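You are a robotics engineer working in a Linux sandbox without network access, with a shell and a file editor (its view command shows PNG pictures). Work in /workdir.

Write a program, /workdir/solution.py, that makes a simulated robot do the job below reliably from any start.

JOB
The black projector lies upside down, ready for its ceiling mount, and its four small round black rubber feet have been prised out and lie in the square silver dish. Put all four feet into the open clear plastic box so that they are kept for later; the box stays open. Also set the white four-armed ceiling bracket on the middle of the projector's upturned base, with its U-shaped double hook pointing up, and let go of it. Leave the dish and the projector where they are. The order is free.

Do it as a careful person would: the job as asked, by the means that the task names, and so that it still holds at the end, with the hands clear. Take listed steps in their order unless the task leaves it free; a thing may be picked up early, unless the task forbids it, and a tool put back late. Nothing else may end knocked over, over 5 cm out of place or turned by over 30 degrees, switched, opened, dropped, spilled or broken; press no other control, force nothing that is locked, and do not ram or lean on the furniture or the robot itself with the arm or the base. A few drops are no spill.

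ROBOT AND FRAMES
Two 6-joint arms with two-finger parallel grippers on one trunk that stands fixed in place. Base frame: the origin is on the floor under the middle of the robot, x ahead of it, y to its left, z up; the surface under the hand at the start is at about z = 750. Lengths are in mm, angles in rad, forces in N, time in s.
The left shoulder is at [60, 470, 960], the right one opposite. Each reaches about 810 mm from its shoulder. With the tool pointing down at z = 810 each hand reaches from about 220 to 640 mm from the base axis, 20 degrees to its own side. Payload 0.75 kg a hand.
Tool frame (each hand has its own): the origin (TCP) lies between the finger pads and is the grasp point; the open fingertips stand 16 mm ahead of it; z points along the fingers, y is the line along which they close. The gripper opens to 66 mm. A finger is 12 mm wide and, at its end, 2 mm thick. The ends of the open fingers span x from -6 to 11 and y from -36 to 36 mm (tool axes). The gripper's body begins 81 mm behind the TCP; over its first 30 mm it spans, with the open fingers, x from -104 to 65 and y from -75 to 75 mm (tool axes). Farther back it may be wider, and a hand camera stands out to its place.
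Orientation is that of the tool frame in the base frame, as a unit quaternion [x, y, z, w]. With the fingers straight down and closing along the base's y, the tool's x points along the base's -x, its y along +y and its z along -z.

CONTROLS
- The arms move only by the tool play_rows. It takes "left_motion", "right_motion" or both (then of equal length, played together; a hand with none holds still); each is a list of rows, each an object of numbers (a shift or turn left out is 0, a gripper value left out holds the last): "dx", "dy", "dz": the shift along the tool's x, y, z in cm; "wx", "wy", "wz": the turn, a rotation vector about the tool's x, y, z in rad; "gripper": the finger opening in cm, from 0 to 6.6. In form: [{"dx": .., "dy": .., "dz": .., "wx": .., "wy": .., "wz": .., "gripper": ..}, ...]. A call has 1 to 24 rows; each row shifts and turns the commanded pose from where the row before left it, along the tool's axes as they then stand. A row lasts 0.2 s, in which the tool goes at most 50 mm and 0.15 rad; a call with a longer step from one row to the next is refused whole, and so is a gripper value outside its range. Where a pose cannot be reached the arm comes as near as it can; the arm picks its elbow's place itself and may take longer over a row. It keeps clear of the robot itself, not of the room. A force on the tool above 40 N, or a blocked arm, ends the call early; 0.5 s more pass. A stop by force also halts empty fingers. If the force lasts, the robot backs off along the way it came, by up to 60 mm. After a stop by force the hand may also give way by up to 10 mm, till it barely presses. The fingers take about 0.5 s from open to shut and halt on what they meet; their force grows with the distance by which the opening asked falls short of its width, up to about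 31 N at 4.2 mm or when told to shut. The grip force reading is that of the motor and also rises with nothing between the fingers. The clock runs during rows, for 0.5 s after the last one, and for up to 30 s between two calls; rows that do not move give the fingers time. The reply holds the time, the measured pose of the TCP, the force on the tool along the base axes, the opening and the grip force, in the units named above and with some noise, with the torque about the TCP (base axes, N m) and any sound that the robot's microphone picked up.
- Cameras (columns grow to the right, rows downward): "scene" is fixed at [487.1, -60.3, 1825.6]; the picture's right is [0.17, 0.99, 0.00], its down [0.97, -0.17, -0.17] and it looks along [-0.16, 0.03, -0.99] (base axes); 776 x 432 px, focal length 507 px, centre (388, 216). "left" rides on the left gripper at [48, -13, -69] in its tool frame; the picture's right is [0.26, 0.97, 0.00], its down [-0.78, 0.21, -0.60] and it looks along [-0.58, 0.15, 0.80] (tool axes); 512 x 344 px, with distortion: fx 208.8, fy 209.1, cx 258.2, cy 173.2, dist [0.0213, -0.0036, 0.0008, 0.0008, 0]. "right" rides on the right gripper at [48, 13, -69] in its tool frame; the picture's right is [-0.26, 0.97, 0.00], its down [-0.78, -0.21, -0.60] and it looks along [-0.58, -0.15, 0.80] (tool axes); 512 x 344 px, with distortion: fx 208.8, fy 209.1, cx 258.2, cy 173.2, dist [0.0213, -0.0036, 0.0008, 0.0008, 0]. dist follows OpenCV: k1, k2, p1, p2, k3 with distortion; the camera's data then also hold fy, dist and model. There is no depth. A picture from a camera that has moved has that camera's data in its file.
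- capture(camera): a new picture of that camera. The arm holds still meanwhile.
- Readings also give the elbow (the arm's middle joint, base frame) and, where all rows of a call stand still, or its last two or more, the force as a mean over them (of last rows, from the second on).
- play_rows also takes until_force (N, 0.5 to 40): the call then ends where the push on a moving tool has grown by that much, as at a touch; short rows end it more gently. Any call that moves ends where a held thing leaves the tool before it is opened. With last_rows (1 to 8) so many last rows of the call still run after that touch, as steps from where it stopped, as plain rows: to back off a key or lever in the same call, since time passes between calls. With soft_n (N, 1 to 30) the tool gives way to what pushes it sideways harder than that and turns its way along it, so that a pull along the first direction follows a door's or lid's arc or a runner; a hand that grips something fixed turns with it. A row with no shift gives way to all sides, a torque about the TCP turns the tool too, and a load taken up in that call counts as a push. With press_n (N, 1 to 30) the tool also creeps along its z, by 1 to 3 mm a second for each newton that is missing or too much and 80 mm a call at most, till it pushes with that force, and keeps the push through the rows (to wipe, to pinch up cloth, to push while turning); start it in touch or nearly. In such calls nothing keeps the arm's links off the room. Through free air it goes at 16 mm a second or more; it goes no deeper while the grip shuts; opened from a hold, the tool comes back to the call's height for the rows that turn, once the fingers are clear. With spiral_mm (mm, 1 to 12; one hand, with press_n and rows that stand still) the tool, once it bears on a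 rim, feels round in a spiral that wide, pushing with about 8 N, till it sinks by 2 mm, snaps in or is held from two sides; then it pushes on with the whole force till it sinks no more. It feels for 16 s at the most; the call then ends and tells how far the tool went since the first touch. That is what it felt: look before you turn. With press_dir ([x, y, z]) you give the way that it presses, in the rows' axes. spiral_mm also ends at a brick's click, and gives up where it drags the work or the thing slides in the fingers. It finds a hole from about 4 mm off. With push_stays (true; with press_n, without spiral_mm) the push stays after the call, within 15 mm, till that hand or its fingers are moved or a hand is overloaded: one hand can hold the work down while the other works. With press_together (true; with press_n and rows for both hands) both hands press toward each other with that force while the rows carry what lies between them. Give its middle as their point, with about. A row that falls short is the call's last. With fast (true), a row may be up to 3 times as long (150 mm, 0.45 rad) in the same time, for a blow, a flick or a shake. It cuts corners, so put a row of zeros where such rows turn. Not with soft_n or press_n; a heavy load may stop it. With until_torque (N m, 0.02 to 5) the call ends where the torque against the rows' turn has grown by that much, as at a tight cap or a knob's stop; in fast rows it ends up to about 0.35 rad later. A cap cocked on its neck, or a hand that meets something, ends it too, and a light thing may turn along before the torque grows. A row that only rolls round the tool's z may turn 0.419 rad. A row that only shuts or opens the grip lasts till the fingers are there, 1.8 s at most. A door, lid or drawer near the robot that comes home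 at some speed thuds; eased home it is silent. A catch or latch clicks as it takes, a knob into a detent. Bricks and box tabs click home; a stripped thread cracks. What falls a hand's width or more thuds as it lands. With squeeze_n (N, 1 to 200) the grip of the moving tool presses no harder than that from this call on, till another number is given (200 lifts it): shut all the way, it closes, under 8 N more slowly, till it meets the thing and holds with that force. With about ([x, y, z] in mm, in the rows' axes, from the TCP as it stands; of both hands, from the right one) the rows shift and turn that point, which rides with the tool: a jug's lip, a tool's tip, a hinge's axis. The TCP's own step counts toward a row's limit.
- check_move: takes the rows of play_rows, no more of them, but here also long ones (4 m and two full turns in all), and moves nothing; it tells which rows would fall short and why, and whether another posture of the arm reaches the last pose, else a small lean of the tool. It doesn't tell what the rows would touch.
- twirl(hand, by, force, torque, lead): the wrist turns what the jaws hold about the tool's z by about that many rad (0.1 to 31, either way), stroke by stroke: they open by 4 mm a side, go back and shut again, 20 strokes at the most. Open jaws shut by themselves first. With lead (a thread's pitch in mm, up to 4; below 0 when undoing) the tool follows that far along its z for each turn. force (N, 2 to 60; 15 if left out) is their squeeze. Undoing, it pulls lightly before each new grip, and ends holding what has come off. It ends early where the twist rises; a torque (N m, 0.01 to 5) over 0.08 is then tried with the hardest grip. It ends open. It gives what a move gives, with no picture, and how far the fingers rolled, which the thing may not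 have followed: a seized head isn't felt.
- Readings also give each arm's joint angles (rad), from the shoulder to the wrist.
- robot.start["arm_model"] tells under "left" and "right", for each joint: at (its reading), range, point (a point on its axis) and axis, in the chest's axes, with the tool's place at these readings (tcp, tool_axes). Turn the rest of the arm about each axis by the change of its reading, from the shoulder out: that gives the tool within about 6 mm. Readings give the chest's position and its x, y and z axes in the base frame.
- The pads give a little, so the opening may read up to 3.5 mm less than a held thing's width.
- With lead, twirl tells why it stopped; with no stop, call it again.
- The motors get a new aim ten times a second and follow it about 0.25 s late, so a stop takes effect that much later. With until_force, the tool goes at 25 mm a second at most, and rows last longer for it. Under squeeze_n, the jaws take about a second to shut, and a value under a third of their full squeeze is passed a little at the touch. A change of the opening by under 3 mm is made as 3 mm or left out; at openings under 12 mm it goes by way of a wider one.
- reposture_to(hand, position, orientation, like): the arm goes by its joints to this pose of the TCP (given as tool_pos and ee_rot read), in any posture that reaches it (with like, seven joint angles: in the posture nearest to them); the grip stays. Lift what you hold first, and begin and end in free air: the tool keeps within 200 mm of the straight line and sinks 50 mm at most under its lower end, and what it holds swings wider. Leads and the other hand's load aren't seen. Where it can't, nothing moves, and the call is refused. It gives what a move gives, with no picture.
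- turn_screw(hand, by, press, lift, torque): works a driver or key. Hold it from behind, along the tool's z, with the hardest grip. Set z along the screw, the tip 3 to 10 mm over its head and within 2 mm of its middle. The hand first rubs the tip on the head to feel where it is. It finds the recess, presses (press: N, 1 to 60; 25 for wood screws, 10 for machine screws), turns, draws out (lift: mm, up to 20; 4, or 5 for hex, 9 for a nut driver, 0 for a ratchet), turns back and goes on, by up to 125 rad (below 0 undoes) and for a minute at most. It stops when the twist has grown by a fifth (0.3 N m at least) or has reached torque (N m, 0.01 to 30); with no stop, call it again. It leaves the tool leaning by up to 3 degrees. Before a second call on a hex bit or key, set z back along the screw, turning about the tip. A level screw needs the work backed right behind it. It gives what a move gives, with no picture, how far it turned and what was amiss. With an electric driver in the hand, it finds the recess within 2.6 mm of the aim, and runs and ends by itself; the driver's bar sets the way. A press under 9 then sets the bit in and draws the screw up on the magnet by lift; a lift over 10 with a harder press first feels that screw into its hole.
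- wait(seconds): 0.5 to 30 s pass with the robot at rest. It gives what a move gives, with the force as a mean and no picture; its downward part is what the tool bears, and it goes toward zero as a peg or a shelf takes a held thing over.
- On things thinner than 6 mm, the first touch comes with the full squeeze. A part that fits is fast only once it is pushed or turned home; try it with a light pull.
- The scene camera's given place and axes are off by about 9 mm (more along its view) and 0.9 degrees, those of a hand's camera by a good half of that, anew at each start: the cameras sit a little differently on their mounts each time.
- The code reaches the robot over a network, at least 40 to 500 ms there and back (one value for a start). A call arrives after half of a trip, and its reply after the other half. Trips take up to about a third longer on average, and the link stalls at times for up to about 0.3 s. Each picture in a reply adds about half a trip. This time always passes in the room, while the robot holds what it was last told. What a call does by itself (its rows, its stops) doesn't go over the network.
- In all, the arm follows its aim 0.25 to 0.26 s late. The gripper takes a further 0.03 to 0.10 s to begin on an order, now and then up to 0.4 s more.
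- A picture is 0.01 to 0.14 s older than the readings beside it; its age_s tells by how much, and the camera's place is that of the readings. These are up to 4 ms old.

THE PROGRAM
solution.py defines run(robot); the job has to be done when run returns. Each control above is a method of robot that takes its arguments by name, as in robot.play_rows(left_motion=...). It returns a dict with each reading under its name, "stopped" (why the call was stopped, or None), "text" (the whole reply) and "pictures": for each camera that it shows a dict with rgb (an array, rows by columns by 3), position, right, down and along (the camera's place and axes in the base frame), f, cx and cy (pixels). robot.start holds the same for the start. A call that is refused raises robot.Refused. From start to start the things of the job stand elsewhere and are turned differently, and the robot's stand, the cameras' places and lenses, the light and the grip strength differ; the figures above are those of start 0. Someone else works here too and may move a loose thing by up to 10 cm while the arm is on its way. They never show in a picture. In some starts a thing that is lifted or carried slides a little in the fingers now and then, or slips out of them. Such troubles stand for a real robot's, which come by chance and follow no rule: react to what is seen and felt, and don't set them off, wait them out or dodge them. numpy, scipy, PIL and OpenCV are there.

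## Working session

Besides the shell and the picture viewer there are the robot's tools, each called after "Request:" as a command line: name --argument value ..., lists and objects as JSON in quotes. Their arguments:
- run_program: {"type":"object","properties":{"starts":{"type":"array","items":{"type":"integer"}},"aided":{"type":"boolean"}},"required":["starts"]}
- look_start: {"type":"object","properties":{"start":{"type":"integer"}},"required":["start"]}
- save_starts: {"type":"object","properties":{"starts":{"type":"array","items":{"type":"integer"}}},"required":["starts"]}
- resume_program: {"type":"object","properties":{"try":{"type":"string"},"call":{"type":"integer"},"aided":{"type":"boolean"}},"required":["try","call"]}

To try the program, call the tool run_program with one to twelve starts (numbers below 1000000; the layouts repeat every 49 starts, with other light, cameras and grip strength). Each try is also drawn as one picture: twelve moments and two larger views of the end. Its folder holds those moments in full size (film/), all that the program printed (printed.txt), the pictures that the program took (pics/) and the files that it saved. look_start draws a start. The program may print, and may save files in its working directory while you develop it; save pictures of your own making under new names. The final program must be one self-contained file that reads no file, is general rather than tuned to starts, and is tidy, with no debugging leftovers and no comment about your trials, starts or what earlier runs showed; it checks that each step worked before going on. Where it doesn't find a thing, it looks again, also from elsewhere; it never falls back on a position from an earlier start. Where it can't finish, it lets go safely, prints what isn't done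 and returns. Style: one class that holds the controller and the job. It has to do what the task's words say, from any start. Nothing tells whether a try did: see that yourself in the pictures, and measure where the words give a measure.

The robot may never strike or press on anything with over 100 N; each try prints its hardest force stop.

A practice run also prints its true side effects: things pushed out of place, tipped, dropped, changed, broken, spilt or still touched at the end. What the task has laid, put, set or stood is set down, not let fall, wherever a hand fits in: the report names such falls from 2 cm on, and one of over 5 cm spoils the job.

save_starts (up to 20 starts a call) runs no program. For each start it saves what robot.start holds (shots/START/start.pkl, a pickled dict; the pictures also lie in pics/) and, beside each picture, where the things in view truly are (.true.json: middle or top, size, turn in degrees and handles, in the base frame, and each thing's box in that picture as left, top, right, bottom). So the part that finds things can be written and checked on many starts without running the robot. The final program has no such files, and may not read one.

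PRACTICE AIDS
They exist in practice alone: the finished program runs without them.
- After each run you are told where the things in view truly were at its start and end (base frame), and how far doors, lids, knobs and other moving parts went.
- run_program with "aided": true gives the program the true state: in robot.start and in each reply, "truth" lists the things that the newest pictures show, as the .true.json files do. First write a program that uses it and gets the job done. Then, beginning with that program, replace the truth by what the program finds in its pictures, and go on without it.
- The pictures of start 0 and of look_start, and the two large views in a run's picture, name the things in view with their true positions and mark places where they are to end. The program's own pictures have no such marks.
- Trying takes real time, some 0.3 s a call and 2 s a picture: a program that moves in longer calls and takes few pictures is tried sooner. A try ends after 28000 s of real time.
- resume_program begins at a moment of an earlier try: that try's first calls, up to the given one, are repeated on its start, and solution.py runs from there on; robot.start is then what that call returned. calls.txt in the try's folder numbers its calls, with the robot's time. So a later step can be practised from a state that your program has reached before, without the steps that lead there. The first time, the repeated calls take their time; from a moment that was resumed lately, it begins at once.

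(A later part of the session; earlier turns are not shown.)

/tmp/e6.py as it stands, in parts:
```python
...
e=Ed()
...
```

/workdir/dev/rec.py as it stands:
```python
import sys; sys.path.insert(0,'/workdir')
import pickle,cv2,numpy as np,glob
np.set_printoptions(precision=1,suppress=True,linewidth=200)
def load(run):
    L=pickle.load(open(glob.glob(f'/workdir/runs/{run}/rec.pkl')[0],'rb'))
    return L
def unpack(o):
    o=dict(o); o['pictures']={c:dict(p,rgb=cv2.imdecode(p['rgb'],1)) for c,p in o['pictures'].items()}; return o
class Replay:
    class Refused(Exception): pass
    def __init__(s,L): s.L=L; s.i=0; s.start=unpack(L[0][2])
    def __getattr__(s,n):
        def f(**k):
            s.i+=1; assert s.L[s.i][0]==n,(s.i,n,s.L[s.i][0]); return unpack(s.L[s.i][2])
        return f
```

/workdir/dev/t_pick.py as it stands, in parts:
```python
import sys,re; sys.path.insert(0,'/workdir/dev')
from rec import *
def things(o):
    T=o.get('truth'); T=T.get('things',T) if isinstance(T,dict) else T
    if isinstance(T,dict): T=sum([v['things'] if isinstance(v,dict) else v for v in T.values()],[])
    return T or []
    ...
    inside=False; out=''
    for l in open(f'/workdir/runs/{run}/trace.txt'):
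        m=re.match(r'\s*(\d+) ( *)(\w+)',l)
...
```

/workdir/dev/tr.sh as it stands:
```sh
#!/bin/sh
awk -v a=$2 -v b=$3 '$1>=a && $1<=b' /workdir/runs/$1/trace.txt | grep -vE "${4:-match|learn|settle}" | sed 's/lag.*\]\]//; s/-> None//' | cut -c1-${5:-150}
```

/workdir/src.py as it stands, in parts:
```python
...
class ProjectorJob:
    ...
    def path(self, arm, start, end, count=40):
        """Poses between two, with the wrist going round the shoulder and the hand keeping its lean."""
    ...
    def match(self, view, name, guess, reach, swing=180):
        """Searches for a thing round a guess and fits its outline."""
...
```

Request:
run_program --starts '[82,55,59]' --aided true

```text
start 82: the program ran to its end; ended at 266 s after 157 calls; force stops 0; side effects: none; picture: runs/027_start82/film.png
truly, at the start (base frame, mm): rubber foot middle [262.0, -32.0, 756.0], turned -90.0 degrees; food box middle [303.0, -249.0, 780.0], turned 163.0 degrees; rubber foot middle [262.0, -68.0, 756.0], turned -90.0 degrees; rubber foot middle [298.0, -32.0, 756.0], turned -90.0 degrees; rubber foot middle [298.0, -68.0, 756.0], turned -90.0 degrees; ceiling bracket middle [510.0, -150.0, 775.0], turned -90.0 degrees; projector middle [390.0, 310.0, 810.0], turned -20.0 degrees; screw dish middle [280.0, -50.0, 756.0], turned -90.0 degrees; lens cap middle [413.0, 136.0, 822.0], turned -20.0 degrees; focus ring middle [416.0, 145.0, 822.0], turned to 20.0 degrees (shut 0.0, open 120.0); tilt foot middle [372.0, 215.0, 857.0], turned -20.0 degrees; second bracket arm middle [494.0, -67.0, 767.0], slid to -0.0 (shut -48.0, open 22.0); first bracket arm middle [431.0, -135.0, 767.0], slid to 0.0 (shut -46.0, open 24.0); first arm pivot middle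 [452.0, -147.0, 774.0], turned to 0.0 degrees (shut -60.0, open 40.0); bracket yoke middle [510.0, -149.0, 792.0], turned to 0.0 degrees (shut 0.0, open 360.0); third arm pivot middle [568.0, -153.0, 774.0], turned to -0.0 degrees (shut -60.0, open 40.0)
truly, at the end (base frame, mm): food box middle [303.0, -249.0, 780.0], turned 163.0 degrees; ceiling bracket middle [510.0, -150.0, 775.0], turned -90.0 degrees; projector middle [390.0, 310.0, 810.0], turned -20.0 degrees; screw dish middle [272.0, -45.0, 756.0], turned -87.0 degrees; lid middle [330.0, -600.0, 763.0], turned -90.0 degrees; dust filter middle [268.0, 387.0, 817.0], turned -20.0 degrees; video lead plug middle [570.0, -570.0, 755.0], turned 0.0 degrees
truly, parts that move: focus ring turns from 0 (shut) to 120 (open) degrees: 20 at the start, 20 to 20 on the way, 20 at the end; second bracket arm slides from -48 (shut) to 22 (open) mm: -0 at the start, -0 to -0 on the way, -0 at the end; first bracket arm slides from -46 (shut) to 24 (open) mm: 0 at the start, 0 to 0 on the way, 0 at the end; first arm pivot turns from -60 (shut) to 40 (open) degrees: 0 at the start, 0 to 0 on the way, 0 at the end; bracket yoke turns from 0 (shut) to 360 (open) degrees: 0 at the start, 0 to 0 on the way, 0 at the end; third arm pivot turns from -60 (shut) to 40 (open) degrees: -0 at the start, -0 to -0 on the way, -0 at the end; second arm pivot turns from -60 (shut) to 40 (open) degrees: 0 at the start, 0 to 0 on the way, 0 at the end; fourth arm pivot turns from -60 (shut) to 40 (open) degrees: -0 at the start, -0 to -0 on the way, -0 at the end
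Not done: only 3 of 4 rubber feet were seen in the box.
Not done: the bracket was not seen on the middle of the projector.
calls 158 seated False cpu 10 feet 3

start 55: the program ran to its end; ended at 299 s after 181 calls; force stops 0; side effects: foot on the floor; picture: runs/027_start55/film.png
truly, at the start (base frame, mm): food box middle [301.0, -346.0, 780.0], turned -108.0 degrees; rubber foot middle [348.0, -32.0, 756.0], turned -90.0 degrees; rubber foot middle [348.0, -68.0, 756.0], turned -90.0 degrees; ceiling bracket middle [560.0, -150.0, 775.0], turned -90.0 degrees; projector middle [419.0, 410.0, 810.0], turned -49.0 degrees; screw dish middle [330.0, -50.0, 756.0], turned -90.0 degrees; lens cap middle [357.0, 246.0, 822.0], turned -49.0 degrees; focus ring middle [364.0, 252.0, 822.0], turned to 20.0 degrees (shut 0.0, open 120.0); tilt foot middle [358.0, 335.0, 857.0], turned -49.0 degrees; first bracket arm middle [481.0, -135.0, 767.0], slid to 0.0 (shut -46.0, open 24.0); bracket yoke middle [560.0, -150.0, 792.0], turned to 0.0 degrees (shut 0.0, open 360.0); fourth arm pivot middle [563.0, -211.0, 774.0], turned to -0.0 degrees (shut -60.0, open 40.0); second bracket arm middle [544.0, -67.0, 767.0], slid to -0.0 (shut -48.0, open 22.0); fourth bracket arm middle [576.0, -233.0, 767.0], slid to 0.0 (shut -48.0, open 22.0); third arm pivot middle [618.0, -153.0, 774.0], turned to -0.0 degrees (shut -60.0, open 40.0); third bracket arm middle [629.0, -159.0, 767.0], slid to -0.0 (shut -34.0, open 36.0)
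truly, at the end (base frame, mm): food box middle [301.0, -346.0, 780.0], turned -108.0 degrees; rubber foot middle [282.0, -1.0, 756.0], turned 37.0 degrees; rubber foot middle [281.0, -352.0, 757.0], turned -108.0 degrees; ceiling bracket middle [560.0, -150.0, 775.0], turned -90.0 degrees; projector middle [419.0, 410.0, 810.0], turned -49.0 degrees; screw dish middle [316.0, -35.0, 756.0], turned -89.0 degrees; dust filter middle [348.0, 536.0, 817.0], turned -49.0 degrees; lid middle [380.0, -600.0, 763.0], turned -90.0 degrees; tilt foot middle [358.0, 335.0, 857.0], turned -49.0 degrees
truly, parts that move: focus ring turns from 0 (shut) to 120 (open) degrees: 20 at the start, 20 to 20 on the way, 20 at the end; first bracket arm slides from -46 (shut) to 24 (open) mm: 0 at the start, 0 to 0 on the way, 0 at the end; bracket yoke turns from 0 (shut) to 360 (open) degrees: 0 at the start, 0 to 0 on the way, 0 at the end; fourth arm pivot turns from -60 (shut) to 40 (open) degrees: -0 at the start, -0 to -0 on the way, -0 at the end; second bracket arm slides from -48 (shut) to 22 (open) mm: -0 at the start, -0 to -0 on the way, -0 at the end; fourth bracket arm slides from -48 (shut) to 22 (open) mm: 0 at the start, 0 to 0 on the way, 0 at the end; third arm pivot turns from -60 (shut) to 40 (open) degrees: -0 at the start, -0 to -0 on the way, -0 at the end; third bracket arm slides from -34 (shut) to 36 (open) mm: -0 at the start, -0 to -0 on the way, -0 at the end
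Not done: only 1 of 4 rubber feet were seen in the box.
Not done: the bracket was not seen on the middle of the projector.
calls 182 seated False cpu 11 feet 1

start 59: the program ran to its end; ended at 354 s after 181 calls; force stops 0; side effects: foot on the floor; picture: runs/027_start59/film.png
truly, at the start (base frame, mm): rubber foot middle [312.0, 18.0, 756.0], turned -90.0 degrees; food box middle [345.0, -316.0, 780.0], turned 52.0 degrees; rubber foot middle [312.0, -18.0, 756.0], turned -90.0 degrees; rubber foot middle [348.0, 18.0, 756.0], turned -90.0 degrees; rubber foot middle [348.0, -18.0, 756.0], turned -90.0 degrees; ceiling bracket middle [560.0, -100.0, 775.0], turned -90.0 degrees; projector middle [392.0, 343.0, 810.0], turned -37.0 degrees; screw dish middle [330.0, 0.0, 756.0], turned -90.0 degrees; tilt foot middle [346.0, 257.0, 857.0], turned -37.0 degrees; lens cap middle [363.0, 170.0, 822.0], turned -37.0 degrees; focus ring middle [369.0, 178.0, 822.0], turned to 20.0 degrees (shut 0.0, open 120.0); first arm pivot middle [502.0, -97.0, 774.0], turned to 0.0 degrees (shut -60.0, open 40.0); first bracket arm middle [481.0, -85.0, 767.0], slid to 0.0 (shut -46.0, open 24.0); fourth arm pivot middle [563.0, -160.0, 774.0], turned to -0.0 degrees (shut -60.0, open 40.0); bracket yoke middle [560.0, -99.0, 792.0], turned to 0.0 degrees (shut 0.0, open 360.0); fourth bracket arm middle [576.0, -183.0, 767.0], slid to 0.0 (shut -48.0, open 22.0)
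truly, at the end (base frame, mm): rubber foot middle [316.0, -139.0, 753.0], turned -110.0 degrees; food box middle [345.0, -316.0, 780.0], turned 52.0 degrees; rubber foot middle [405.0, -174.0, 5.0], turned 154.0 degrees; rubber foot middle [330.0, -340.0, 756.0], turned -85.0 degrees; rubber foot middle [320.0, -326.0, 756.0], turned -110.0 degrees; ceiling bracket middle [560.0, -100.0, 775.0], turned -90.0 degrees; projector middle [392.0, 343.0, 810.0], turned -37.0 degrees; screw dish middle [332.0, 4.0, 756.0], turned -90.0 degrees; dust filter middle [296.0, 452.0, 817.0], turned -37.0 degrees; lid middle [380.0, -550.0, 763.0], turned -90.0 degrees; tilt foot middle [346.0, 257.0, 857.0], turned -37.0 degrees
truly, parts that move: focus ring turns from 0 (shut) to 120 (open) degrees: 20 at the start, 20 to 20 on the way, 20 at the end; first arm pivot turns from -60 (shut) to 40 (open) degrees: 0 at the start, 0 to 0 on the way, 0 at the end; first bracket arm slides from -46 (shut) to 24 (open) mm: 0 at the start, 0 to 0 on the way, 0 at the end; fourth arm pivot turns from -60 (shut) to 40 (open) degrees: -0 at the start, -0 to -0 on the way, -0 at the end; bracket yoke turns from 0 (shut) to 360 (open) degrees: 0 at the start, 0 to 0 on the way, 0 at the end; fourth bracket arm slides from -48 (shut) to 22 (open) mm: 0 at the start, 0 to 0 on the way, 0 at the end; second bracket arm slides from -48 (shut) to 22 (open) mm: -0 at the start, -0 to -0 on the way, -0 at the end; second arm pivot turns from -60 (shut) to 40 (open) degrees: 0 at the start, 0 to 0 on the way, 0 at the end
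Not done: only 2 of 4 rubber feet were seen in the box.
Not done: the bracket was not seen on the middle of the projector.
calls 182 seated False cpu 11 feet 2
```

```bash
cd /workdir; export OMP_NUM_THREADS=1; cat > dev/t_drop.py <<'E'
import sys; sys.path.insert(0,'/workdir/dev')
from t_pick import *
for run in sys.argv[1:]:
    L=load(run); seen=[]; ev=[]
    for i,(f,k,o) in enumerate(L):
        for t in things(o):
            if 'rubber' in t['name'] and all(np.linalg.norm(np.subtract(t['centre'],c))>5 for c in seen): seen.append(t['centre']); ev.append((i,'F%s/%d'%(np.int32(t['centre']).tolist(),t['tilt'])))
    for l in open(f'/workdir/runs/{run}/trace.txt'):
        m=re.match(r'\s*(\d+) +(pick_foot|put_foot)(.*)',l)
        if m: ev.append((int(m[1]),m[2][:4]+m[3][2:60]))
    print(run,'; '.join('%d %s'%e for e in sorted(ev) if e[0]>7))
E
python3 dev/t_drop.py 027_start82 027_start55 027_start59
```

```text
027_start82 8 pick, [308.1, -32.3, 754.0]) -> True; 17 F[255, -30, 756]/0; 17 F[257, -66, 756]/0; 17 F[292, -65, 756]/0; 19 F[298, -37, 788]/1; 21 F[298, -57, 844]/14; 22 F[301, -60, 759]/51; 24 put_) -> False; 30 pick, [258.8, -68.4, 754.0]) -> True; 35 F[298, -57, 756]/0; 40 F[255, -68, 791]/0; 42 F[275, -150, 845]/25; 43 F[246, -159, 753]/0; 45 put_) -> False; 51 F[294, -39, 756]/0; 51 pick, [255.8, -32.3, 754.0]) -> False; 57 pick, [293.5, -40.8, 754.0]) -> True; 68 F[301, -254, 844]/9; 69 F[280, -255, 756]/180; 71 put_) -> False; 87 pick, [243.7, -160.0, 750.0]) -> True; 96 F[248, -159, 791]/1; 98 F[288, -228, 844]/20; 99 F[301, -268, 756]/180; 101 put_) -> False
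027_start55 8 pick, [357.2, -37.9, 754.0]) -> True; 19 F[348, -31, 791]/0; 21 F[346, -64, 846]/17; 22 F[297, -14, 756]/180; 24 put_) -> False; 30 pick, [317.3, -34.2, 754.0]) -> True; 39 F[314, -27, 757]/9; 40 F[312, -29, 791]/0; 42 F[309, -172, 846]/6; 43 F[299, -181, 753]/0; 45 put_) -> False; 51 pick, [355.0, -68.5, 754.0]) -> True; 59 F[350, -63, 757]/10; 60 F[349, -65, 791]/1; 62 F[300, -348, 846]/5; 63 F[281, -352, 757]/0; 65 put_) -> False; 71 pick, [313.2, -70.5, 754.0]) -> True; 79 F[309, -64, 757]/8; 80 F[308, -66, 793]/1; 82 F[301, -260, 846]/18; 83 F[799, -188, 17]/58; 84 F[1189, 538, 5]/90; 85 F[1272, 868, 5]/90; 85 put_) -> False; 91 pick, [302.0, -14.6, 754.0]) -> False; 94 F[296, -10, 759]/162; 99 F[282, -2, 756]/180; 101 pick, [286.3, -4.8, 754.0]) -> False; 105 pick, [289.2, -3.1, 754.0]) -> False; 109 pick, [290.6, -2.9, 754.0]) -> False; 139 pick, [287.3, -0.7, 754.0]) -> False; 143 pick, [287.6, -0.7, 754.0]) -> False; 147 pick, [288.5, -1.2, 754.0]) -> False
027_start59 8 pick, [349.7, 13.1, 754.0]) -> True; 19 F[350, 16, 793]/0; 21 F[323, -56, 842]/26; 22 F[301, -77, 753]/0; 24 put_) -> False; 30 pick, [311.9, 20.5, 754.0]) -> True; 39 F[317, 21, 757]/9; 40 F[316, 19, 793]/1; 42 F[328, -133, 846]/6; 43 F[316, -139, 753]/0; 45 put_) -> False; 51 pick, [349.0, -13.7, 754.0]) -> True; 61 F[348, -13, 758]/9; 62 F[348, -17, 790]/0; 64 F[345, -319, 843]/19; 65 F[320, -326, 757]/0; 67 put_) -> False; 73 pick, [312.9, -13.9, 754.0]) -> True; 82 F[314, -13, 757]/0; 84 F[314, -12, 791]/2; 86 F[320, -73, 844]/24; 87 F[207, -168, 416]/125; 88 F[368, -157, 5]/90; 89 F[405, -174, 5]/90; 89 put_) -> False; 105 pick, [299.8, -74.7, 750.0]) -> True; 113 F[302, -78, 785]/0; 115 F[335, -308, 839]/1; 115 put_) -> True; 117 F[322, -329, 828]/1; 118 F[323, -330, 807]/1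; 119 F[321, -330, 784]/0; 120 F[324, -330, 761]/0; 121 F[330, -340, 756]/180
```

```bash
cd /workdir; export OMP_NUM_THREADS=1; grep -E " (feet_in)" runs/027_start82/trace.txt | awk '$1>=48 && $1<=130' | cut -c1-170; grep -E " (feet_in)" runs/027_start59/trace.txt | awk '$1>=92 && $1<=140' | cut -c1-170;  grep -E " (feet_in)" runs/027_start55/trace.txt | awk '$1>=90 && $1<=126' | cut -c1-170; dev/tr.sh 027_start55 91 108
```

```text
 51  feet_in(viewR, [274.6, -49.9, 750.0], 60) -> ([255.8, -32.3, 754.0])
 53   feet_in(viewR, [255.8, -32.3, 754.0], 110) -> ([291.1, -67.8, 754.0])
 55   feet_in(viewR, [291.1, -67.8, 754.0], 110) -> ()
 57  feet_in(viewR, [273.9, -49.9, 750.0], 60) -> ([293.5, -40.8, 754.0])
 59   feet_in(viewR, [293.5, -40.8, 754.0], 110) -> ([293.1, -40.2, 754.0])
 77  feet_in(viewR, [271.5, -47.7, 750.0], 60) -> ()
 79   feet_in(viewR, [299.6, -253.4, 750.0], 90) -> ([268.6, -254.6, 753.0], [277.0, -258.6, 753.0])
 81   feet_in(viewR, [300.9, -253.8, 750.0], 90) -> ([277.8, -258.9, 753.0], [308.3, -261.7, 753.0])
 83   feet_in(viewR, [300.2, -252.2, 750.0], 90) -> ([277.2, -256.7, 753.0])
 85  feet_in(viewS, [285.3, -149.4, 750.0], 350) -> ([244.0, -161.3, 750.0], [277.9, -257.9, 753.0])
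 87  feet_in(viewR, [285.3, -149.4, 750.0], 130) -> ([243.7, -160.0, 750.0], [276.7, -257.3, 753.0])
 89   feet_in(viewR, [243.7, -160.0, 750.0], 110) -> ([243.2, -163.3, 750.0])
107  feet_in(viewR, [270.4, -46.8, 750.0], 60) -> ()
109   feet_in(viewR, [298.9, -253.0, 750.0], 90) -> ([276.3, -258.3, 753.0], [297.0, -272.3, 753.0])
111   feet_in(viewR, [300.0, -253.6, 750.0], 90) -> ([276.9, -259.0, 753.0], [298.0, -273.2, 753.0], [307.4, -261.8, 753.0])
113   feet_in(viewR, [299.1, -252.1, 750.0], 90) -> ([276.1, -257.0, 753.0], [296.9, -271.1, 753.0])
115  feet_in(viewS, [284.7, -149.5, 750.0], 350) -> ([277.2, -257.9, 753.0], [297.2, -271.9, 753.0])
117  feet_in(viewR, [284.7, -149.5, 750.0], 130) -> ([276.5, -257.4, 753.0], [297.3, -271.6, 753.0])
119  feet_in(viewR, [270.3, -47.1, 750.0], 130) -> ()
121  feet_in(viewR, [299.0, -251.9, 750.0], 130) -> ([276.6, -256.4, 753.0], [297.5, -270.7, 753.0])
123  feet_in(viewR, [454.7, -149.5, 750.0], 130) -> ()
125  feet_in(viewR, [369.7, -2.3, 750.0], 130) -> ()
127  feet_in(viewR, [199.7, -2.3, 750.0], 130) -> ()
129  feet_in(viewR, [199.7, -296.7, 750.0], 130) -> ([298.9, -271.6, 753.0])
 95  feet_in(viewR, [331.5, 6.3, 750.0], 60) -> ()
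 97   feet_in(viewR, [346.1, -311.7, 750.0], 90) -> ([321.0, -321.7, 753.0])
 99   feet_in(viewR, [346.5, -312.7, 750.0], 90) -> ([322.3, -322.9, 753.0])
101   feet_in(viewR, [346.8, -311.1, 750.0], 90) -> ([321.7, -320.4, 753.0])
103  feet_in(viewS, [339.9, -152.3, 750.0], 350) -> ([322.8, -322.5, 753.0])
105  feet_in(viewR, [339.9, -152.3, 750.0], 130) -> ([299.8, -74.7, 750.0])
107   feet_in(viewR, [299.8, -74.7, 750.0], 110) -> ([302.1, -74.5, 750.0], [318.9, -136.4, 750.0])
125  feet_in(viewR, [332.5, 7.1, 750.0], 60) -> ()
127   feet_in(viewR, [346.6, -311.5, 750.0], 90) -> ([321.5, -321.6, 753.0], [331.2, -336.0, 753.0])
129   feet_in(viewR, [347.0, -312.5, 750.0], 90) -> ([322.7, -322.7, 753.0], [332.4, -336.9, 753.0])
131   feet_in(viewR, [347.2, -311.1, 750.0], 90) -> ([322.0, -320.5, 753.0], [331.7, -334.6, 753.0])
133  feet_in(viewS, [340.3, -152.2, 750.0], 350) -> ([322.8, -322.5, 753.0], [331.6, -336.8, 753.0])
135  feet_in(viewR, [340.3, -152.2, 750.0], 130) -> ()
137  feet_in(viewR, [332.9, 7.1, 750.0], 130) -> ()
139  feet_in(viewR, [347.6, -311.5, 750.0], 130) -> ([322.4, -323.2, 753.0], [332.3, -337.4, 753.0])
 91  feet_in(viewR, [337.5, -48.0, 750.0], 60) -> ([302.0, -14.6, 754.0])
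 93   feet_in(viewR, [302.0, -14.6, 754.0], 110) -> ([303.2, -13.8, 754.0])
101  feet_in(viewR, [321.8, -37.4, 750.0], 60) -> ([286.3, -4.8, 754.0])
103   feet_in(viewR, [286.3, -4.8, 754.0], 110) -> ()
105  feet_in(viewR, [324.5, -36.5, 750.0], 60) -> ([289.2, -3.1, 754.0])
107   feet_in(viewR, [289.2, -3.1, 754.0], 110) -> ()
109  feet_in(viewR, [325.8, -36.4, 750.0], 60) -> ([290.6, -2.9, 754.0])
111   feet_in(viewR, [290.6, -2.9, 754.0], 110) -> ()
113  feet_in(viewR, [326.9, -36.7, 750.0], 60) -> ([291.7, -3.2, 754.0])
115   feet_in(viewR, [309.4, -348.7, 750.0], 90) -> ([289.1, -355.2, 753.0])
117   feet_in(viewR, [309.0, -348.7, 750.0], 90) -> ([289.0, -354.7, 753.0])
119   feet_in(viewR, [310.2, -349.1, 750.0], 90) -> ([290.0, -355.3, 753.0])
121  feet_in(viewS, [315.7, -190.4, 750.0], 350) -> ()
123  feet_in(viewR, [315.7, -190.4, 750.0], 130) -> ()
125  feet_in(viewR, [322.2, -33.4, 750.0], 130) -> ([287.9, -0.7, 754.0])
 91  feet_in(viewR, [337.5, -48.0, 750.0], 60) -> ([302.0, -14.6, 754.0])
 91  pick_foot(R, [302.0, -14.6, 754.0]) -> False
 91   move(R, <304.1 -10.7 792.3 y62.0 t0.0>)  err [-1.4, -0.4, -1.6] rot 0.2  g 22.1
 93   feet_in(viewR, [302.0, -14.6, 754.0], 110) -> ([303.2, -13.8, 754.0])
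 93   pinch(R, <305.3 -9.8 770.3 y62.0 t0.0>) 
 93     move(R, <305.3 -9.8 780.3 y62.0 t0.0>)  err [0.2, -0.3, 1.0] rot 0.3  g 22.1
 94    touch_down(R, <305.3 -9.8 770.3 y62.0 t0.0>, 0.5, 0.0) 
 94     move(R, <305.3 -9.8 770.8 y62.0 t0.0>)  err [-1.6, 3.8, 6.5] rot 0.7  g 22.1
 95    move(R, <305.3 -9.8 778.1 y62.0 t0.0>)  err [1.7, 0.6, 1.2] rot 0.4  g 22.1
 96    move(R, <305.3 -9.8 777.3 y62.0 t0.0>)  err [0.8, 0.8, 1.5] rot 0.4  g 22.1
 97    move(R, <305.3 -9.8 776.7 y62.0 t0.0>)  err [0.7, 1.7, 2.6] rot 0.5  g 21.9
 98    move(R, <305.3 -9.8 776.1 y62.0 t0.0>)  err [1.6, 2.1, 3.2] rot 0.7  g 22.1
 99 stow_foot() -> False
 99  inspect(R, dish, (-10, 0, 100), 66.0) -> viewR
 99   move(R, <332.5 -56.0 861.5 y56.6 t0.0>)  err [0.7, 0.4, 0.4] rot 0.2  g 65.5
101  feet_in(viewR, [321.8, -37.4, 750.0], 60) -> ([286.3, -4.8, 754.0])
101  pick_foot(R, [286.3, -4.8, 754.0]) -> False
101   move(R, <288.2 -0.8 792.3 y64.1 t0.0>)  err [0.9, 0.0, 0.8] rot 0.1  g 21.9
103   feet_in(viewR, [286.3, -4.8, 754.0], 110) -> ()
103 stow_foot() -> False
103  inspect(R, dish, (-10, 0, 100), 66.0) -> viewR
103   move(R, <321.1 -45.6 861.5 y58.4 t0.0>)  err [0.6, 0.9, -0.9] rot 0.2  g 66.0
105  feet_in(viewR, [324.5, -36.5, 750.0], 60) -> ([289.2, -3.1, 754.0])
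105  pick_foot(R, [289.2, -3.1, 754.0]) -> False
105   move(R, <291.1 0.9 792.3 y63.9 t0.0>)  err [-1.9, -1.0, -0.7] rot 0.3  g 21.9
107   feet_in(viewR, [289.2, -3.1, 754.0], 110) -> ()
107 stow_foot() -> False
107  inspect(R, dish, (-10, 0, 100), 66.0) -> viewR
107   move(R, <322.0 -45.5 861.5 y58.3 t0.0>)  err [0.8, 0.3, -1.2] rot 0.3  g 65.5
```

```bash
cd /workdir && wc -l src.py && sed -n 1,420p src.py
```

```text
1113 src.py
"""Puts four rubber feet into the clear box and sets the ceiling bracket on the upturned projector.

Lengths are in mm, poses are 4 x 4 matrices in the base frame, yaws and leans are in degrees.
"""
from contextlib import suppress
from types import SimpleNamespace

import cv2
import numpy as np
from scipy.ndimage import map_coordinates
from scipy.spatial import cKDTree
from scipy.spatial.transform import Rotation

TABLE = 750.0
MIDDLE = np.array([450, 0, TABLE])
FEET = 4

# The arms. Joints: waist, shoulder, elbow, forearm roll, wrist bend, wrist roll.
SIDES = {"right": -1, "left": 1}
UPPER_ARM, FOREARM, HAND, CRANK = 305.8, 300.0, 199.7, 0.196
LIMITS = np.array([[-2.0, -1.6, 0.42, -2.6, 0.1, -2.95], [2.0, 2.0, 2.75, 2.6, 2.17, 2.95]])
# How far a command has to lead a joint that turns backward or forward, and what each mm of reach adds to that,
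# without and with the bracket in the hand.
LAG = np.array([[-2, 0, -8, -3, -6, -2], [2, 4, 3, 3, 5, 4]]) / 1e3
LAG_PER_REACH = np.array([[[0, -86, -10, 0, 0, 0], [0, -15, -9, 0, 0, 0]],
                          [[0, -118, -14, 0, 0, 0], [0, -28, -13, 0, 0, 0]]]) / 1e6
STRENGTH = 1115.0  # the greatest lever at which a shoulder lifts the bracket
TRUNK_FRONT, TRUNK_TOP = 165.0, 920.0
WIDE, NARROW = 66.0, 22.0
TIP = np.array([4.45, 0, 16.3])

# The things, each in a frame under its middle.
FLOORS = {"dish": 4.0, "box": 3.0}
BOX_SPOTS = ((24, -3), (-24, 3), (8, 4), (-8, -4))
ARM_ROOTS = np.array([[41.6, 40.0], [44.5, -39.6], [-41.6, -39.4], [-44.8, 40.0]])
ARM_HOLES = np.array([[113.0, 61.4], [129.8, -62.0], [-124.5, -65.4], [-130.0, 62.0]])
HOOK_GRIP, HOOK_YAW, HOOK_WIDTH = (0, 0, 52), 113.8, 38.0
SEAT = (2, 14, 112)
STICKERS = ((5, 83, 13, 13, 6.5), (92.5, 102, 13, 13, 6.5), (3, 50.5, 45, 13, 3), (-7, -73.5, 22, 15, 7.5))
# Rounded blocks: x, y, length, width, corner radius, height.
BLOCKS = {"dish": ((0, 0, 90, 90, 13, 12),),
          "box": ((0, 0, 162, 90, 24, 61),),
          "bracket": ((0, 0, 142, 142, 71, 28), (0, 0, 50, 50, 25, 80)),
          "projector": ((4, 2, 308, 280, 30, 98), (2, 14, 270, 210, 20, 116), (82, -108, 96, 116, 8, 120))}
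TALL = ("box", "bracket", "projector")


def frame(position=(0, 0, 0), turn=(0, 0, 0)):
    """Poses from positions and rotation vectors."""
    position, turn = np.broadcast_arrays(np.asarray(position, float), np.asarray(turn, float))
    pose = np.tile(np.eye(4), position.shape[:-1] + (1, 1))
    pose[..., :3, :3] = Rotation.from_rotvec(turn.reshape(-1, 3).copy()).as_matrix().reshape(turn.shape + (3,))
    pose[..., :3, 3] = position
    return pose


def level(position, yaw):
    return frame(position, np.multiply.outer(np.radians(yaw), [0, 0, 1]))


def raised(pose, height):
    return frame((0, 0, height)) @ pose


def change(start, end):
    """Shift and rotation vector from one pose to another, in the axes of the first."""
    step = np.linalg.inv(start) @ end
    return np.r_[step[:3, 3], Rotation.from_matrix(step[:3, :3]).as_rotvec()]


def apply(pose, points):
    moved = np.asarray(points, float) @ np.swapaxes(pose[..., :3, :3], -1, -2)
    return moved + (pose[:3, 3] if pose.ndim == 2 else pose[..., None, :3, 3])


def yaw_of(pose):
    return np.degrees(np.arctan2(pose[1, 0] - pose[0, 1], pose[0, 0] + pose[1, 1]))


def wrap(angle, period=360):
    return (angle + period / 2) % period - period / 2


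def unit(vectors):
    return vectors / (np.linalg.norm(vectors, axis=-1, keepdims=True) + 1e-9)


def combinations(*choices):
    return [axis.ravel() for axis in np.meshgrid(*choices, indexing="ij")]


DOWN = frame(turn=(0, np.pi, 0))


class ProjectorJob:
    """The arm controller, the picture reading and the job itself."""

    def __init__(self, robot):
        self.robot = robot
        self.reading = robot.start
        self.models = self.build_models()
        self.arms = [self.build_arm(name) for name in SIDES]
        self.things = {}
        self.scene = None
        self.feet_in_box = 0
        self.tried_spots = []
        self.seated = False
        # A Kalman filter holds the joints' offsets, the scene camera's error and the things' places.
        self.errors = np.zeros((3, 6))
        joints = np.radians([1.3, 1.0, 1.3, 3.5, 2.2, 3.5])
        self.doubt = np.diag(np.r_[joints, joints, 7, 7, 14, np.radians([0.7] * 3), np.zeros(3 * len(BLOCKS))] ** 2)

    # ------------------------------------------------------------------ kinematics

    def build_arm(self, name):
        shoulder = np.add(self.reading["arm_model"][name]["point"][1], self.reading["chest position"])
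        arm = SimpleNamespace(name=name, index=list(SIDES).index(name), side=SIDES[name], shoulder=shoulder,
                              command=None, parked=False, extra_lag=np.zeros((2, 2, 6)), caution=6.0,
                              mount_share=0.0, taken_at=None)
        picture = self.reading["pictures"][name]
        arm.given_mount = arm.mount = np.linalg.inv(self.forward(arm, self.joints(arm))) @ self.given_pose(picture)
        arm.brightest = np.float32(picture["rgb"]).max(-1)
        return arm

    def joints(self, arm):
        angles = np.delete(self.reading[arm.name + "_joint angles"], 2)
        return angles * [-arm.side, 1, 1, -arm.side, 1, -arm.side] + [0, CRANK, -CRANK, 0, 0, 0]

    def tool(self, arm):
        """Where the hand truly is, as far as the pictures have shown."""
        return self.forward(arm, self.joints(arm) + self.errors[arm.index])

    def opening(self, arm):
        return self.reading[arm.name + "_grip_width"]

    @staticmethod
    def forward(arm, joints):
        pose = frame(arm.shoulder)
        for angle, axis, length in zip(joints.T, (2, 1, 1, 2, 1, 2), (0, UPPER_ARM, FOREARM, 0, HAND, 0)):
            pose = pose @ frame(turn=np.multiply.outer(angle, np.eye(3)[axis])) @ frame((0, 0, length))
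        return pose

    @staticmethod
    def inverse(arm, poses, loaded=False):
        """Joint angles with the elbow up; a pose that is too far is drawn in toward the shoulder."""
        x, y, z = (poses[..., :3, 3] - HAND * poses[..., :3, 2] - arm.shoulder).T
        stretch = (x * x + y * y + z * z - UPPER_ARM ** 2 - FOREARM ** 2) / (2 * UPPER_ARM * FOREARM)
        waist, elbow = np.arctan2(y, x), np.arccos(np.clip(stretch, -1, 0.76 if loaded else 0.9))
        shoulder = np.arctan2(np.hypot(x, y), z) - np.arctan2(np.sin(elbow), UPPER_ARM / FOREARM + np.cos(elbow))
        undo = frame(turn=np.multiply.outer(shoulder + elbow, [0, -1, 0])) @ level((0, 0, 0), -np.degrees(waist))
        wrist = undo @ poses
        return np.stack([waist, shoulder, elbow, np.arctan2(wrist[..., 1, 2], wrist[..., 0, 2]),
                         np.arccos(np.clip(wrist[..., 2, 2], -1, 1)),
                         np.arctan2(wrist[..., 2, 1], -wrist[..., 2, 0])], -1)

    def strain(self, arm, poses):
        """0 for a pose that the arm takes with ease, more near its limits, infinite beyond them."""
        waist, _, elbow, forearm, bend, roll = self.inverse(arm, poses).T
        x, _, z = apply(poses, self.hand_points(NARROW)).T
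        room = np.array([(elbow - 0.46) / 0.3, (2.65 - elbow) / 0.2, (bend - 0.25) / 0.3, (2.1 - bend) / 0.2,
                         (2.4 - abs(forearm)) / 0.8, (2.8 - abs(roll)) / 0.8, (1.8 - abs(waist)) / 0.2,
                         np.maximum(x - TRUNK_FRONT, z - TRUNK_TOP).min(0) / 25])
        return self.shortfall(room).sum(0)

    @staticmethod
    def shortfall(room):
        return np.where(room < 0, np.inf, np.clip(1 - room, 0, 1) ** 2)

    @staticmethod
    def hand_pose(point, yaw, lean=0.0, toward=None, grip=TIP):
        """The pose that brings the tool's point `grip` to `point`, fingers down but leaning toward a heading."""
        heading = np.radians(yaw if toward is None else toward)
        axis = np.stack([np.sin(heading), -np.cos(heading), 0 * heading], -1)
        leaning = frame(point, axis * np.radians(lean)[..., None])
        return leaning @ level((0, 0, 0), yaw) @ DOWN @ frame(-np.asarray(grip))

    @staticmethod
    def heading(arm, point):
        return np.degrees(np.arctan2(point[1] - arm.shoulder[1], point[0] - arm.shoulder[0]))

    @staticmethod
    def reach(arm, poses):
        return np.linalg.norm(poses[..., :2, 3] - arm.shoulder[:2], axis=-1)

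    def lever(self, arm, poses):
        """A measure of the torque on the shoulder with the bracket in the hand."""
        elbow = UPPER_ARM * np.sin(self.inverse(arm, poses)[..., 1])
        return 0.17 * elbow + 0.78 * self.reach(arm, poses @ frame((0, 0, -HAND))) + self.reach(arm, poses)

    def lifting_strain(self, arm, poses):
        """A stretched arm is too weak for the bracket, and the friction in its joints reads as a great force."""
        weakness = self.shortfall((STRENGTH - self.lever(arm, poses)) / 120)
        stretch = self.shortfall((self.inverse(arm, raised(poses, 120))[..., 2] - 0.66) / 0.36)
        return arm.caution * (weakness + stretch / 3)

    def path(self, arm, start, end, count=40):
        """Poses between two, with the wrist going round the shoulder and the hand keeping its lean."""
        ends = []
        for pose in (start, end):
            wrist, yaw = apply(pose, (0, 0, -HAND)), yaw_of(pose @ DOWN)
            heading = self.heading(arm, wrist)
            ends.append([heading, np.hypot(*(wrist - arm.shoulder)[:2]), wrist[2] - arm.shoulder[2],
                         wrap(yaw - heading), *change(level(wrist, yaw), pose @ DOWN)[3:]])
        steps = np.linspace(*ends, count)
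        return (level(arm.shoulder, steps[:, 0]) @ level(steps[:, [1, 1, 2]] * [1, 0, 1], steps[:, 3])
                @ frame(turn=steps[:, 4:]) @ DOWN @ frame((0, 0, HAND)))

    # ------------------------------------------------------------------ motion

    def sync(self, arm):
        """Commands the arm to where it stands, so that the pose on which the rows build is known."""
        command = np.clip(self.joints(arm), *LIMITS)
        pose = self.forward(arm, command)
        with suppress(self.robot.Refused):
            self.reading = self.robot.reposture_to(
                hand=arm.name, position=pose[:3, 3].tolist(), like=list(self.reading[arm.name + "_joint angles"]),
                orientation=Rotation.from_matrix(pose[:3, :3]).as_quat().tolist())
        arm.command = command

    def play(self, arm, rows):
        """Plays rows; raises InterruptedError if they are cut short."""
        arm.parked = False
        for first in range(0, len(rows), 24):
            try:
                self.reading = self.robot.play_rows(**{arm.name + "_motion": rows[first:first + 24]})
                trouble = self.reading["stopped"] or next((key for key in self.reading if "out of reach" in key), None)
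            except self.robot.Refused as refusal:
                trouble = repr(refusal)
            if trouble:
                arm.command = None
                raise InterruptedError(trouble)

    def rows_along(self, arm, commands, speed):
        """Rows that lead evenly through a series of joint commands; a heavily loaded shoulder turns slowly."""
        poses = self.forward(arm, commands)
        steps = np.array([change(a, b) for a, b in zip(poses, poses[1:])])
        shares = np.maximum(np.linalg.norm(steps[:, :3], axis=1), 330 * np.linalg.norm(steps[:, 3:], axis=1)) / speed
        if self.holds_bracket(arm):
            shoulder_speed = np.interp(self.lever(arm, poses[1:]), (880, 1000), (0.06, 0.012))
            shares = np.maximum(shares, np.abs(np.diff(commands[:, 1])) / shoulder_speed)
        along = np.r_[0, np.cumsum(shares + 1e-6)]
        stops = np.linspace(0, along[-1], int(along[-1]) + 2)
        poses = self.forward(arm, np.stack([np.interp(stops, along, joint) for joint in commands.T], 1))
        return [dict(zip(("dx", "dy", "dz", "wx", "wy", "wz"), (change(a, b) / [10, 10, 10, 1, 1, 1]).tolist()))
                for a, b in zip(poses, poses[1:])]

    def move(self, arm, *goals, speed=36.0, opening=None, free=True):
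        """Moves through the goals. Each joint is led by the lag of its friction, which is refined in free air."""
        if arm.command is None:
            self.sync(arm)
        poses = np.vstack([self.path(arm, a, b) for a, b in zip((self.tool(arm),) + goals, goals)])
        loaded = int(self.holds_bracket(arm))
        angles = np.clip(np.unwrap(self.inverse(arm, poses, loaded), axis=0) - self.errors[arm.index], *LIMITS)
        forward, commands = np.full(6, 0.5), [arm.command]
        for before, after, reach in zip(angles, angles[1:], self.reach(arm, poses)):
            lag = LAG + LAG_PER_REACH[loaded] * reach + arm.extra_lag[loaded]
            forward = np.clip(forward + (after - before) / 0.003, 0, 1)
            commands.append(after + lag[0] * (1 - forward) + lag[1] * forward)
        arm.command = angles[-1] + lag.mean(0)
        rows = self.rows_along(arm, np.array(commands), speed) + [{"dx": 0.0}] * 2
        rows += self.rows_along(arm, np.array([commands[-1], arm.command]), 36.0)
        if opening is not None:
            rows[0]["gripper"] = opening / 10
        self.play(arm, rows)
        if free:
            self.refine_lag(arm, angles[-1] - self.joints(arm), forward, loaded)

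    @staticmethod
    def refine_lag(arm, short, forward, loaded):
        """Learns from how far the joints fell short. More than friction explains means that the command is lost."""
        extra = arm.extra_lag[loaded]
        if not loaded and np.abs(short + extra).max() > 0.04:
            arm.command, arm.extra_lag = None, np.zeros_like(arm.extra_lag)
        else:
            gain = 0.15 + 0.35 * np.array([1 - forward, forward])
            arm.extra_lag[loaded] = np.clip(extra + gain * np.clip(short, -0.02, 0.02), -0.04, 0.04)

    def settle(self, arm, goal, within):
        """Repeats a short move till the hand is at the goal; raises InterruptedError if it does not get near."""
        for _ in range(5):
            if self.miss(arm, goal) < within:
                return
            self.move(arm, goal, speed=15.0)
        if self.miss(arm, goal) > 3 * within:
            raise InterruptedError("the hand does not get to its place")

    def miss(self, arm, goal):
        reachable = self.forward(arm, self.inverse(arm, goal, self.holds_bracket(arm)))
        step = change(reachable @ frame(TIP), self.tool(arm) @ frame(TIP))
        return np.linalg.norm(np.r_[goal[:3, :3] @ step[:3] * [1, 1, 0.4], 50 * step[3:]])

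    def travel(self, arm, goal, opening=None):
        """Goes to the goal over whatever stands between."""
        self.move(arm, *self.overpass(arm, goal, self.hand_points(WIDE), BLOCKS), goal, opening=opening)

    def lift(self, arm, height):
        self.move(arm, raised(self.tool(arm), height), speed=20.0)

    def height_over(self, arm, goal):
        return self.tool(arm)[2, 3] - goal[2, 3]

    def lower(self, arm, goal):
        """Goes down to the goal in stages; raises InterruptedError if something is in the way."""
        height = self.height_over(arm, goal)
        for above in np.linspace(height, 0, 2 + int(abs(height) / 25))[1:]:
            self.move(arm, raised(goal, above), speed=10.0, free=False)
            if self.height_over(arm, goal) > above + 8 or self.miss(arm, raised(goal, above)) > 9:
                raise InterruptedError("something is in the way below the hand")

    def touch_down(self, arm, goal, start, give):
        """Steps down from `start` above the goal and on past it, till the shoulder is held back by `give` rad."""
        give *= self.reach(arm, goal)
        for above in np.arange(start, -8 - give, -0.5 * give):
            self.move(arm, raised(goal, above), speed=10.0, free=False)
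            if self.height_over(arm, goal) > above + give:
                break

    def grip(self, arm, opening):
        self.play(arm, [{"gripper": opening / 10}, {"dx": 0.0}])
        return self.opening(arm)

    def park(self, arm):
        if not arm.parked:
            rest = self.hand_pose(arm.shoulder + [200, 140 * arm.side, 90], 20 * arm.side)
            start = self.tool(arm)
            self.move(arm, raised(start, max(0, TABLE + 190 - start[2, 3])), rest)
            arm.parked = True

    def holds_foot(self, arm):
        return arm.taken_at is not None and 1.5 < self.opening(arm) < 13

    def holds_bracket(self, arm):
        return arm.taken_at is not None and 28 < self.opening(arm) < 50

    def carried(self, arm, name="bracket"):
        """The pose in the tool frame of a thing that has come along since the grip."""
        return np.linalg.inv(arm.taken_at) @ self.things[name]

    def let_go(self, arm):
        arm.taken_at = None
        self.grip(arm, WIDE if self.opening(arm) > NARROW + 3 else NARROW - 4)
        self.lift(arm, 75)

    def free_hand(self, arm):
        """Puts what the hand holds back where it was taken, or else straight down, lets go and draws the hand up."""
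        with suppress(InterruptedError):
            if arm.taken_at is not None and np.linalg.norm((self.tool(arm) - arm.taken_at)[:2, 3]) > 25:
                if self.holds_bracket(arm):
                    self.carry_over(arm, arm.taken_at)
                elif self.holds_foot(arm):
                    self.travel(arm, raised(arm.taken_at, 25))
            if self.holds_foot(arm):
                self.lower(arm, raised(arm.taken_at, 2))
        for _ in range(3):
            with suppress(InterruptedError):
                if self.holds_bracket(arm):
                    height = (self.tool(arm) @ self.carried(arm))[2, 3] - TABLE
                    self.touch_down(arm, raised(self.tool(arm), -height), height - 5, 0.016)
                self.let_go(arm)
                return

    def attempt(self, step, *args):
        """Does a step and gives its result; where a motion is cut short, frees the hands and gives None."""
        try:
            return step(*args)
        except InterruptedError as trouble:
            print(f"{step.__name__} was cut short: {trouble}")
            for arm in self.arms:
                if not arm.parked:
                    self.free_hand(arm)
            return None

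    # ------------------------------------------------------------------ room to move

    def outside(self, name, points, block=0):
        """How far the points lie outside a block of a thing, seen from above."""
        if name not in self.things:
            return np.full(np.shape(points)[:-1], np.inf)
        x, y, length, width, radius, _ = BLOCKS[name][block]
        local = apply(np.linalg.inv(self.things[name]), points)[..., :2]
        over = np.abs(local - [x, y]) - [length / 2 - radius, width / 2 - radius]
        return np.linalg.norm(np.maximum(over, 0), axis=-1) + np.minimum(over.max(-1), 0) - radius

    def blocks(self, names):
        """The name, number and top of each block of the named things."""
        return [(name, k, self.things[name][2, 3] + block[5])
                for name in names if name in self.things for k, block in enumerate(BLOCKS[name])]

    def within(self, name, point):
        return self.outside(name, point) < 0

    def gap(self, points, names):
        """The distance of the points from the named things."""
        gaps = [np.maximum(self.outside(name, points, k), points[..., 2] - top) for name, k, top in self.blocks(names)]
        return np.min(gaps + [np.full(points.shape[:-1], np.inf)], 0)

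    def overpass(self, arm, goal, points, names):
        """The hand's pose and its goal, both raised so that points that ride with it pass over the named things."""
        poses = self.path(arm, self.tool(arm), goal)
        swept = apply(poses, points)
        tops = [np.where(self.outside(name, swept, k) < 30, top, TABLE) for name, k, top in self.blocks(names)]
        height = (np.max(tops, 0, initial=TABLE + 25) + 30 + poses[:, 2:3, 3] - swept[..., 2]).max()
        return [raised(pose, max(0, height - pose[2, 3])) for pose in (poses[0], goal)]

    @staticmethod
    def hand_points(opening):
        """Points round the gripper, its camera and its fingers; the last one lies between the fingertips."""
        rings = [((-20, 20), opening / 2 + 28, -40), ((-8, 14), opening / 2 + 11, -5), ((65,), 35, -56),
                 ((-104, -70), 30, -81), ((-35, 35), 75, -81), ((65,), 35, -111), ((-35, 35), 75, -111),
                 ((-40, 40), 40, -160)]
        return [(x, side * y, z) for xs, y, z in rings for x in xs for side in (-1, 0, 1)] + [TIP]

    def crowding(self, poses, opening, names):
        """0 where the hand has room beside the named things, more as it nears them, infinite where it hits."""
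        return self.shortfall((self.gap(apply(poses, self.hand_points(opening)[:-1]), names).min(-1) - 3) / 20)

    def best_pose(self, arm, poses, cost, opening, names):
        """The cheapest pose that the arm can take without hitting the named things, or None."""
        cost = cost + self.strain(arm, poses) + 2 * self.crowding(poses, opening, names)
        return poses[cost.argmin()] if np.isfinite(cost.min()) else None
```

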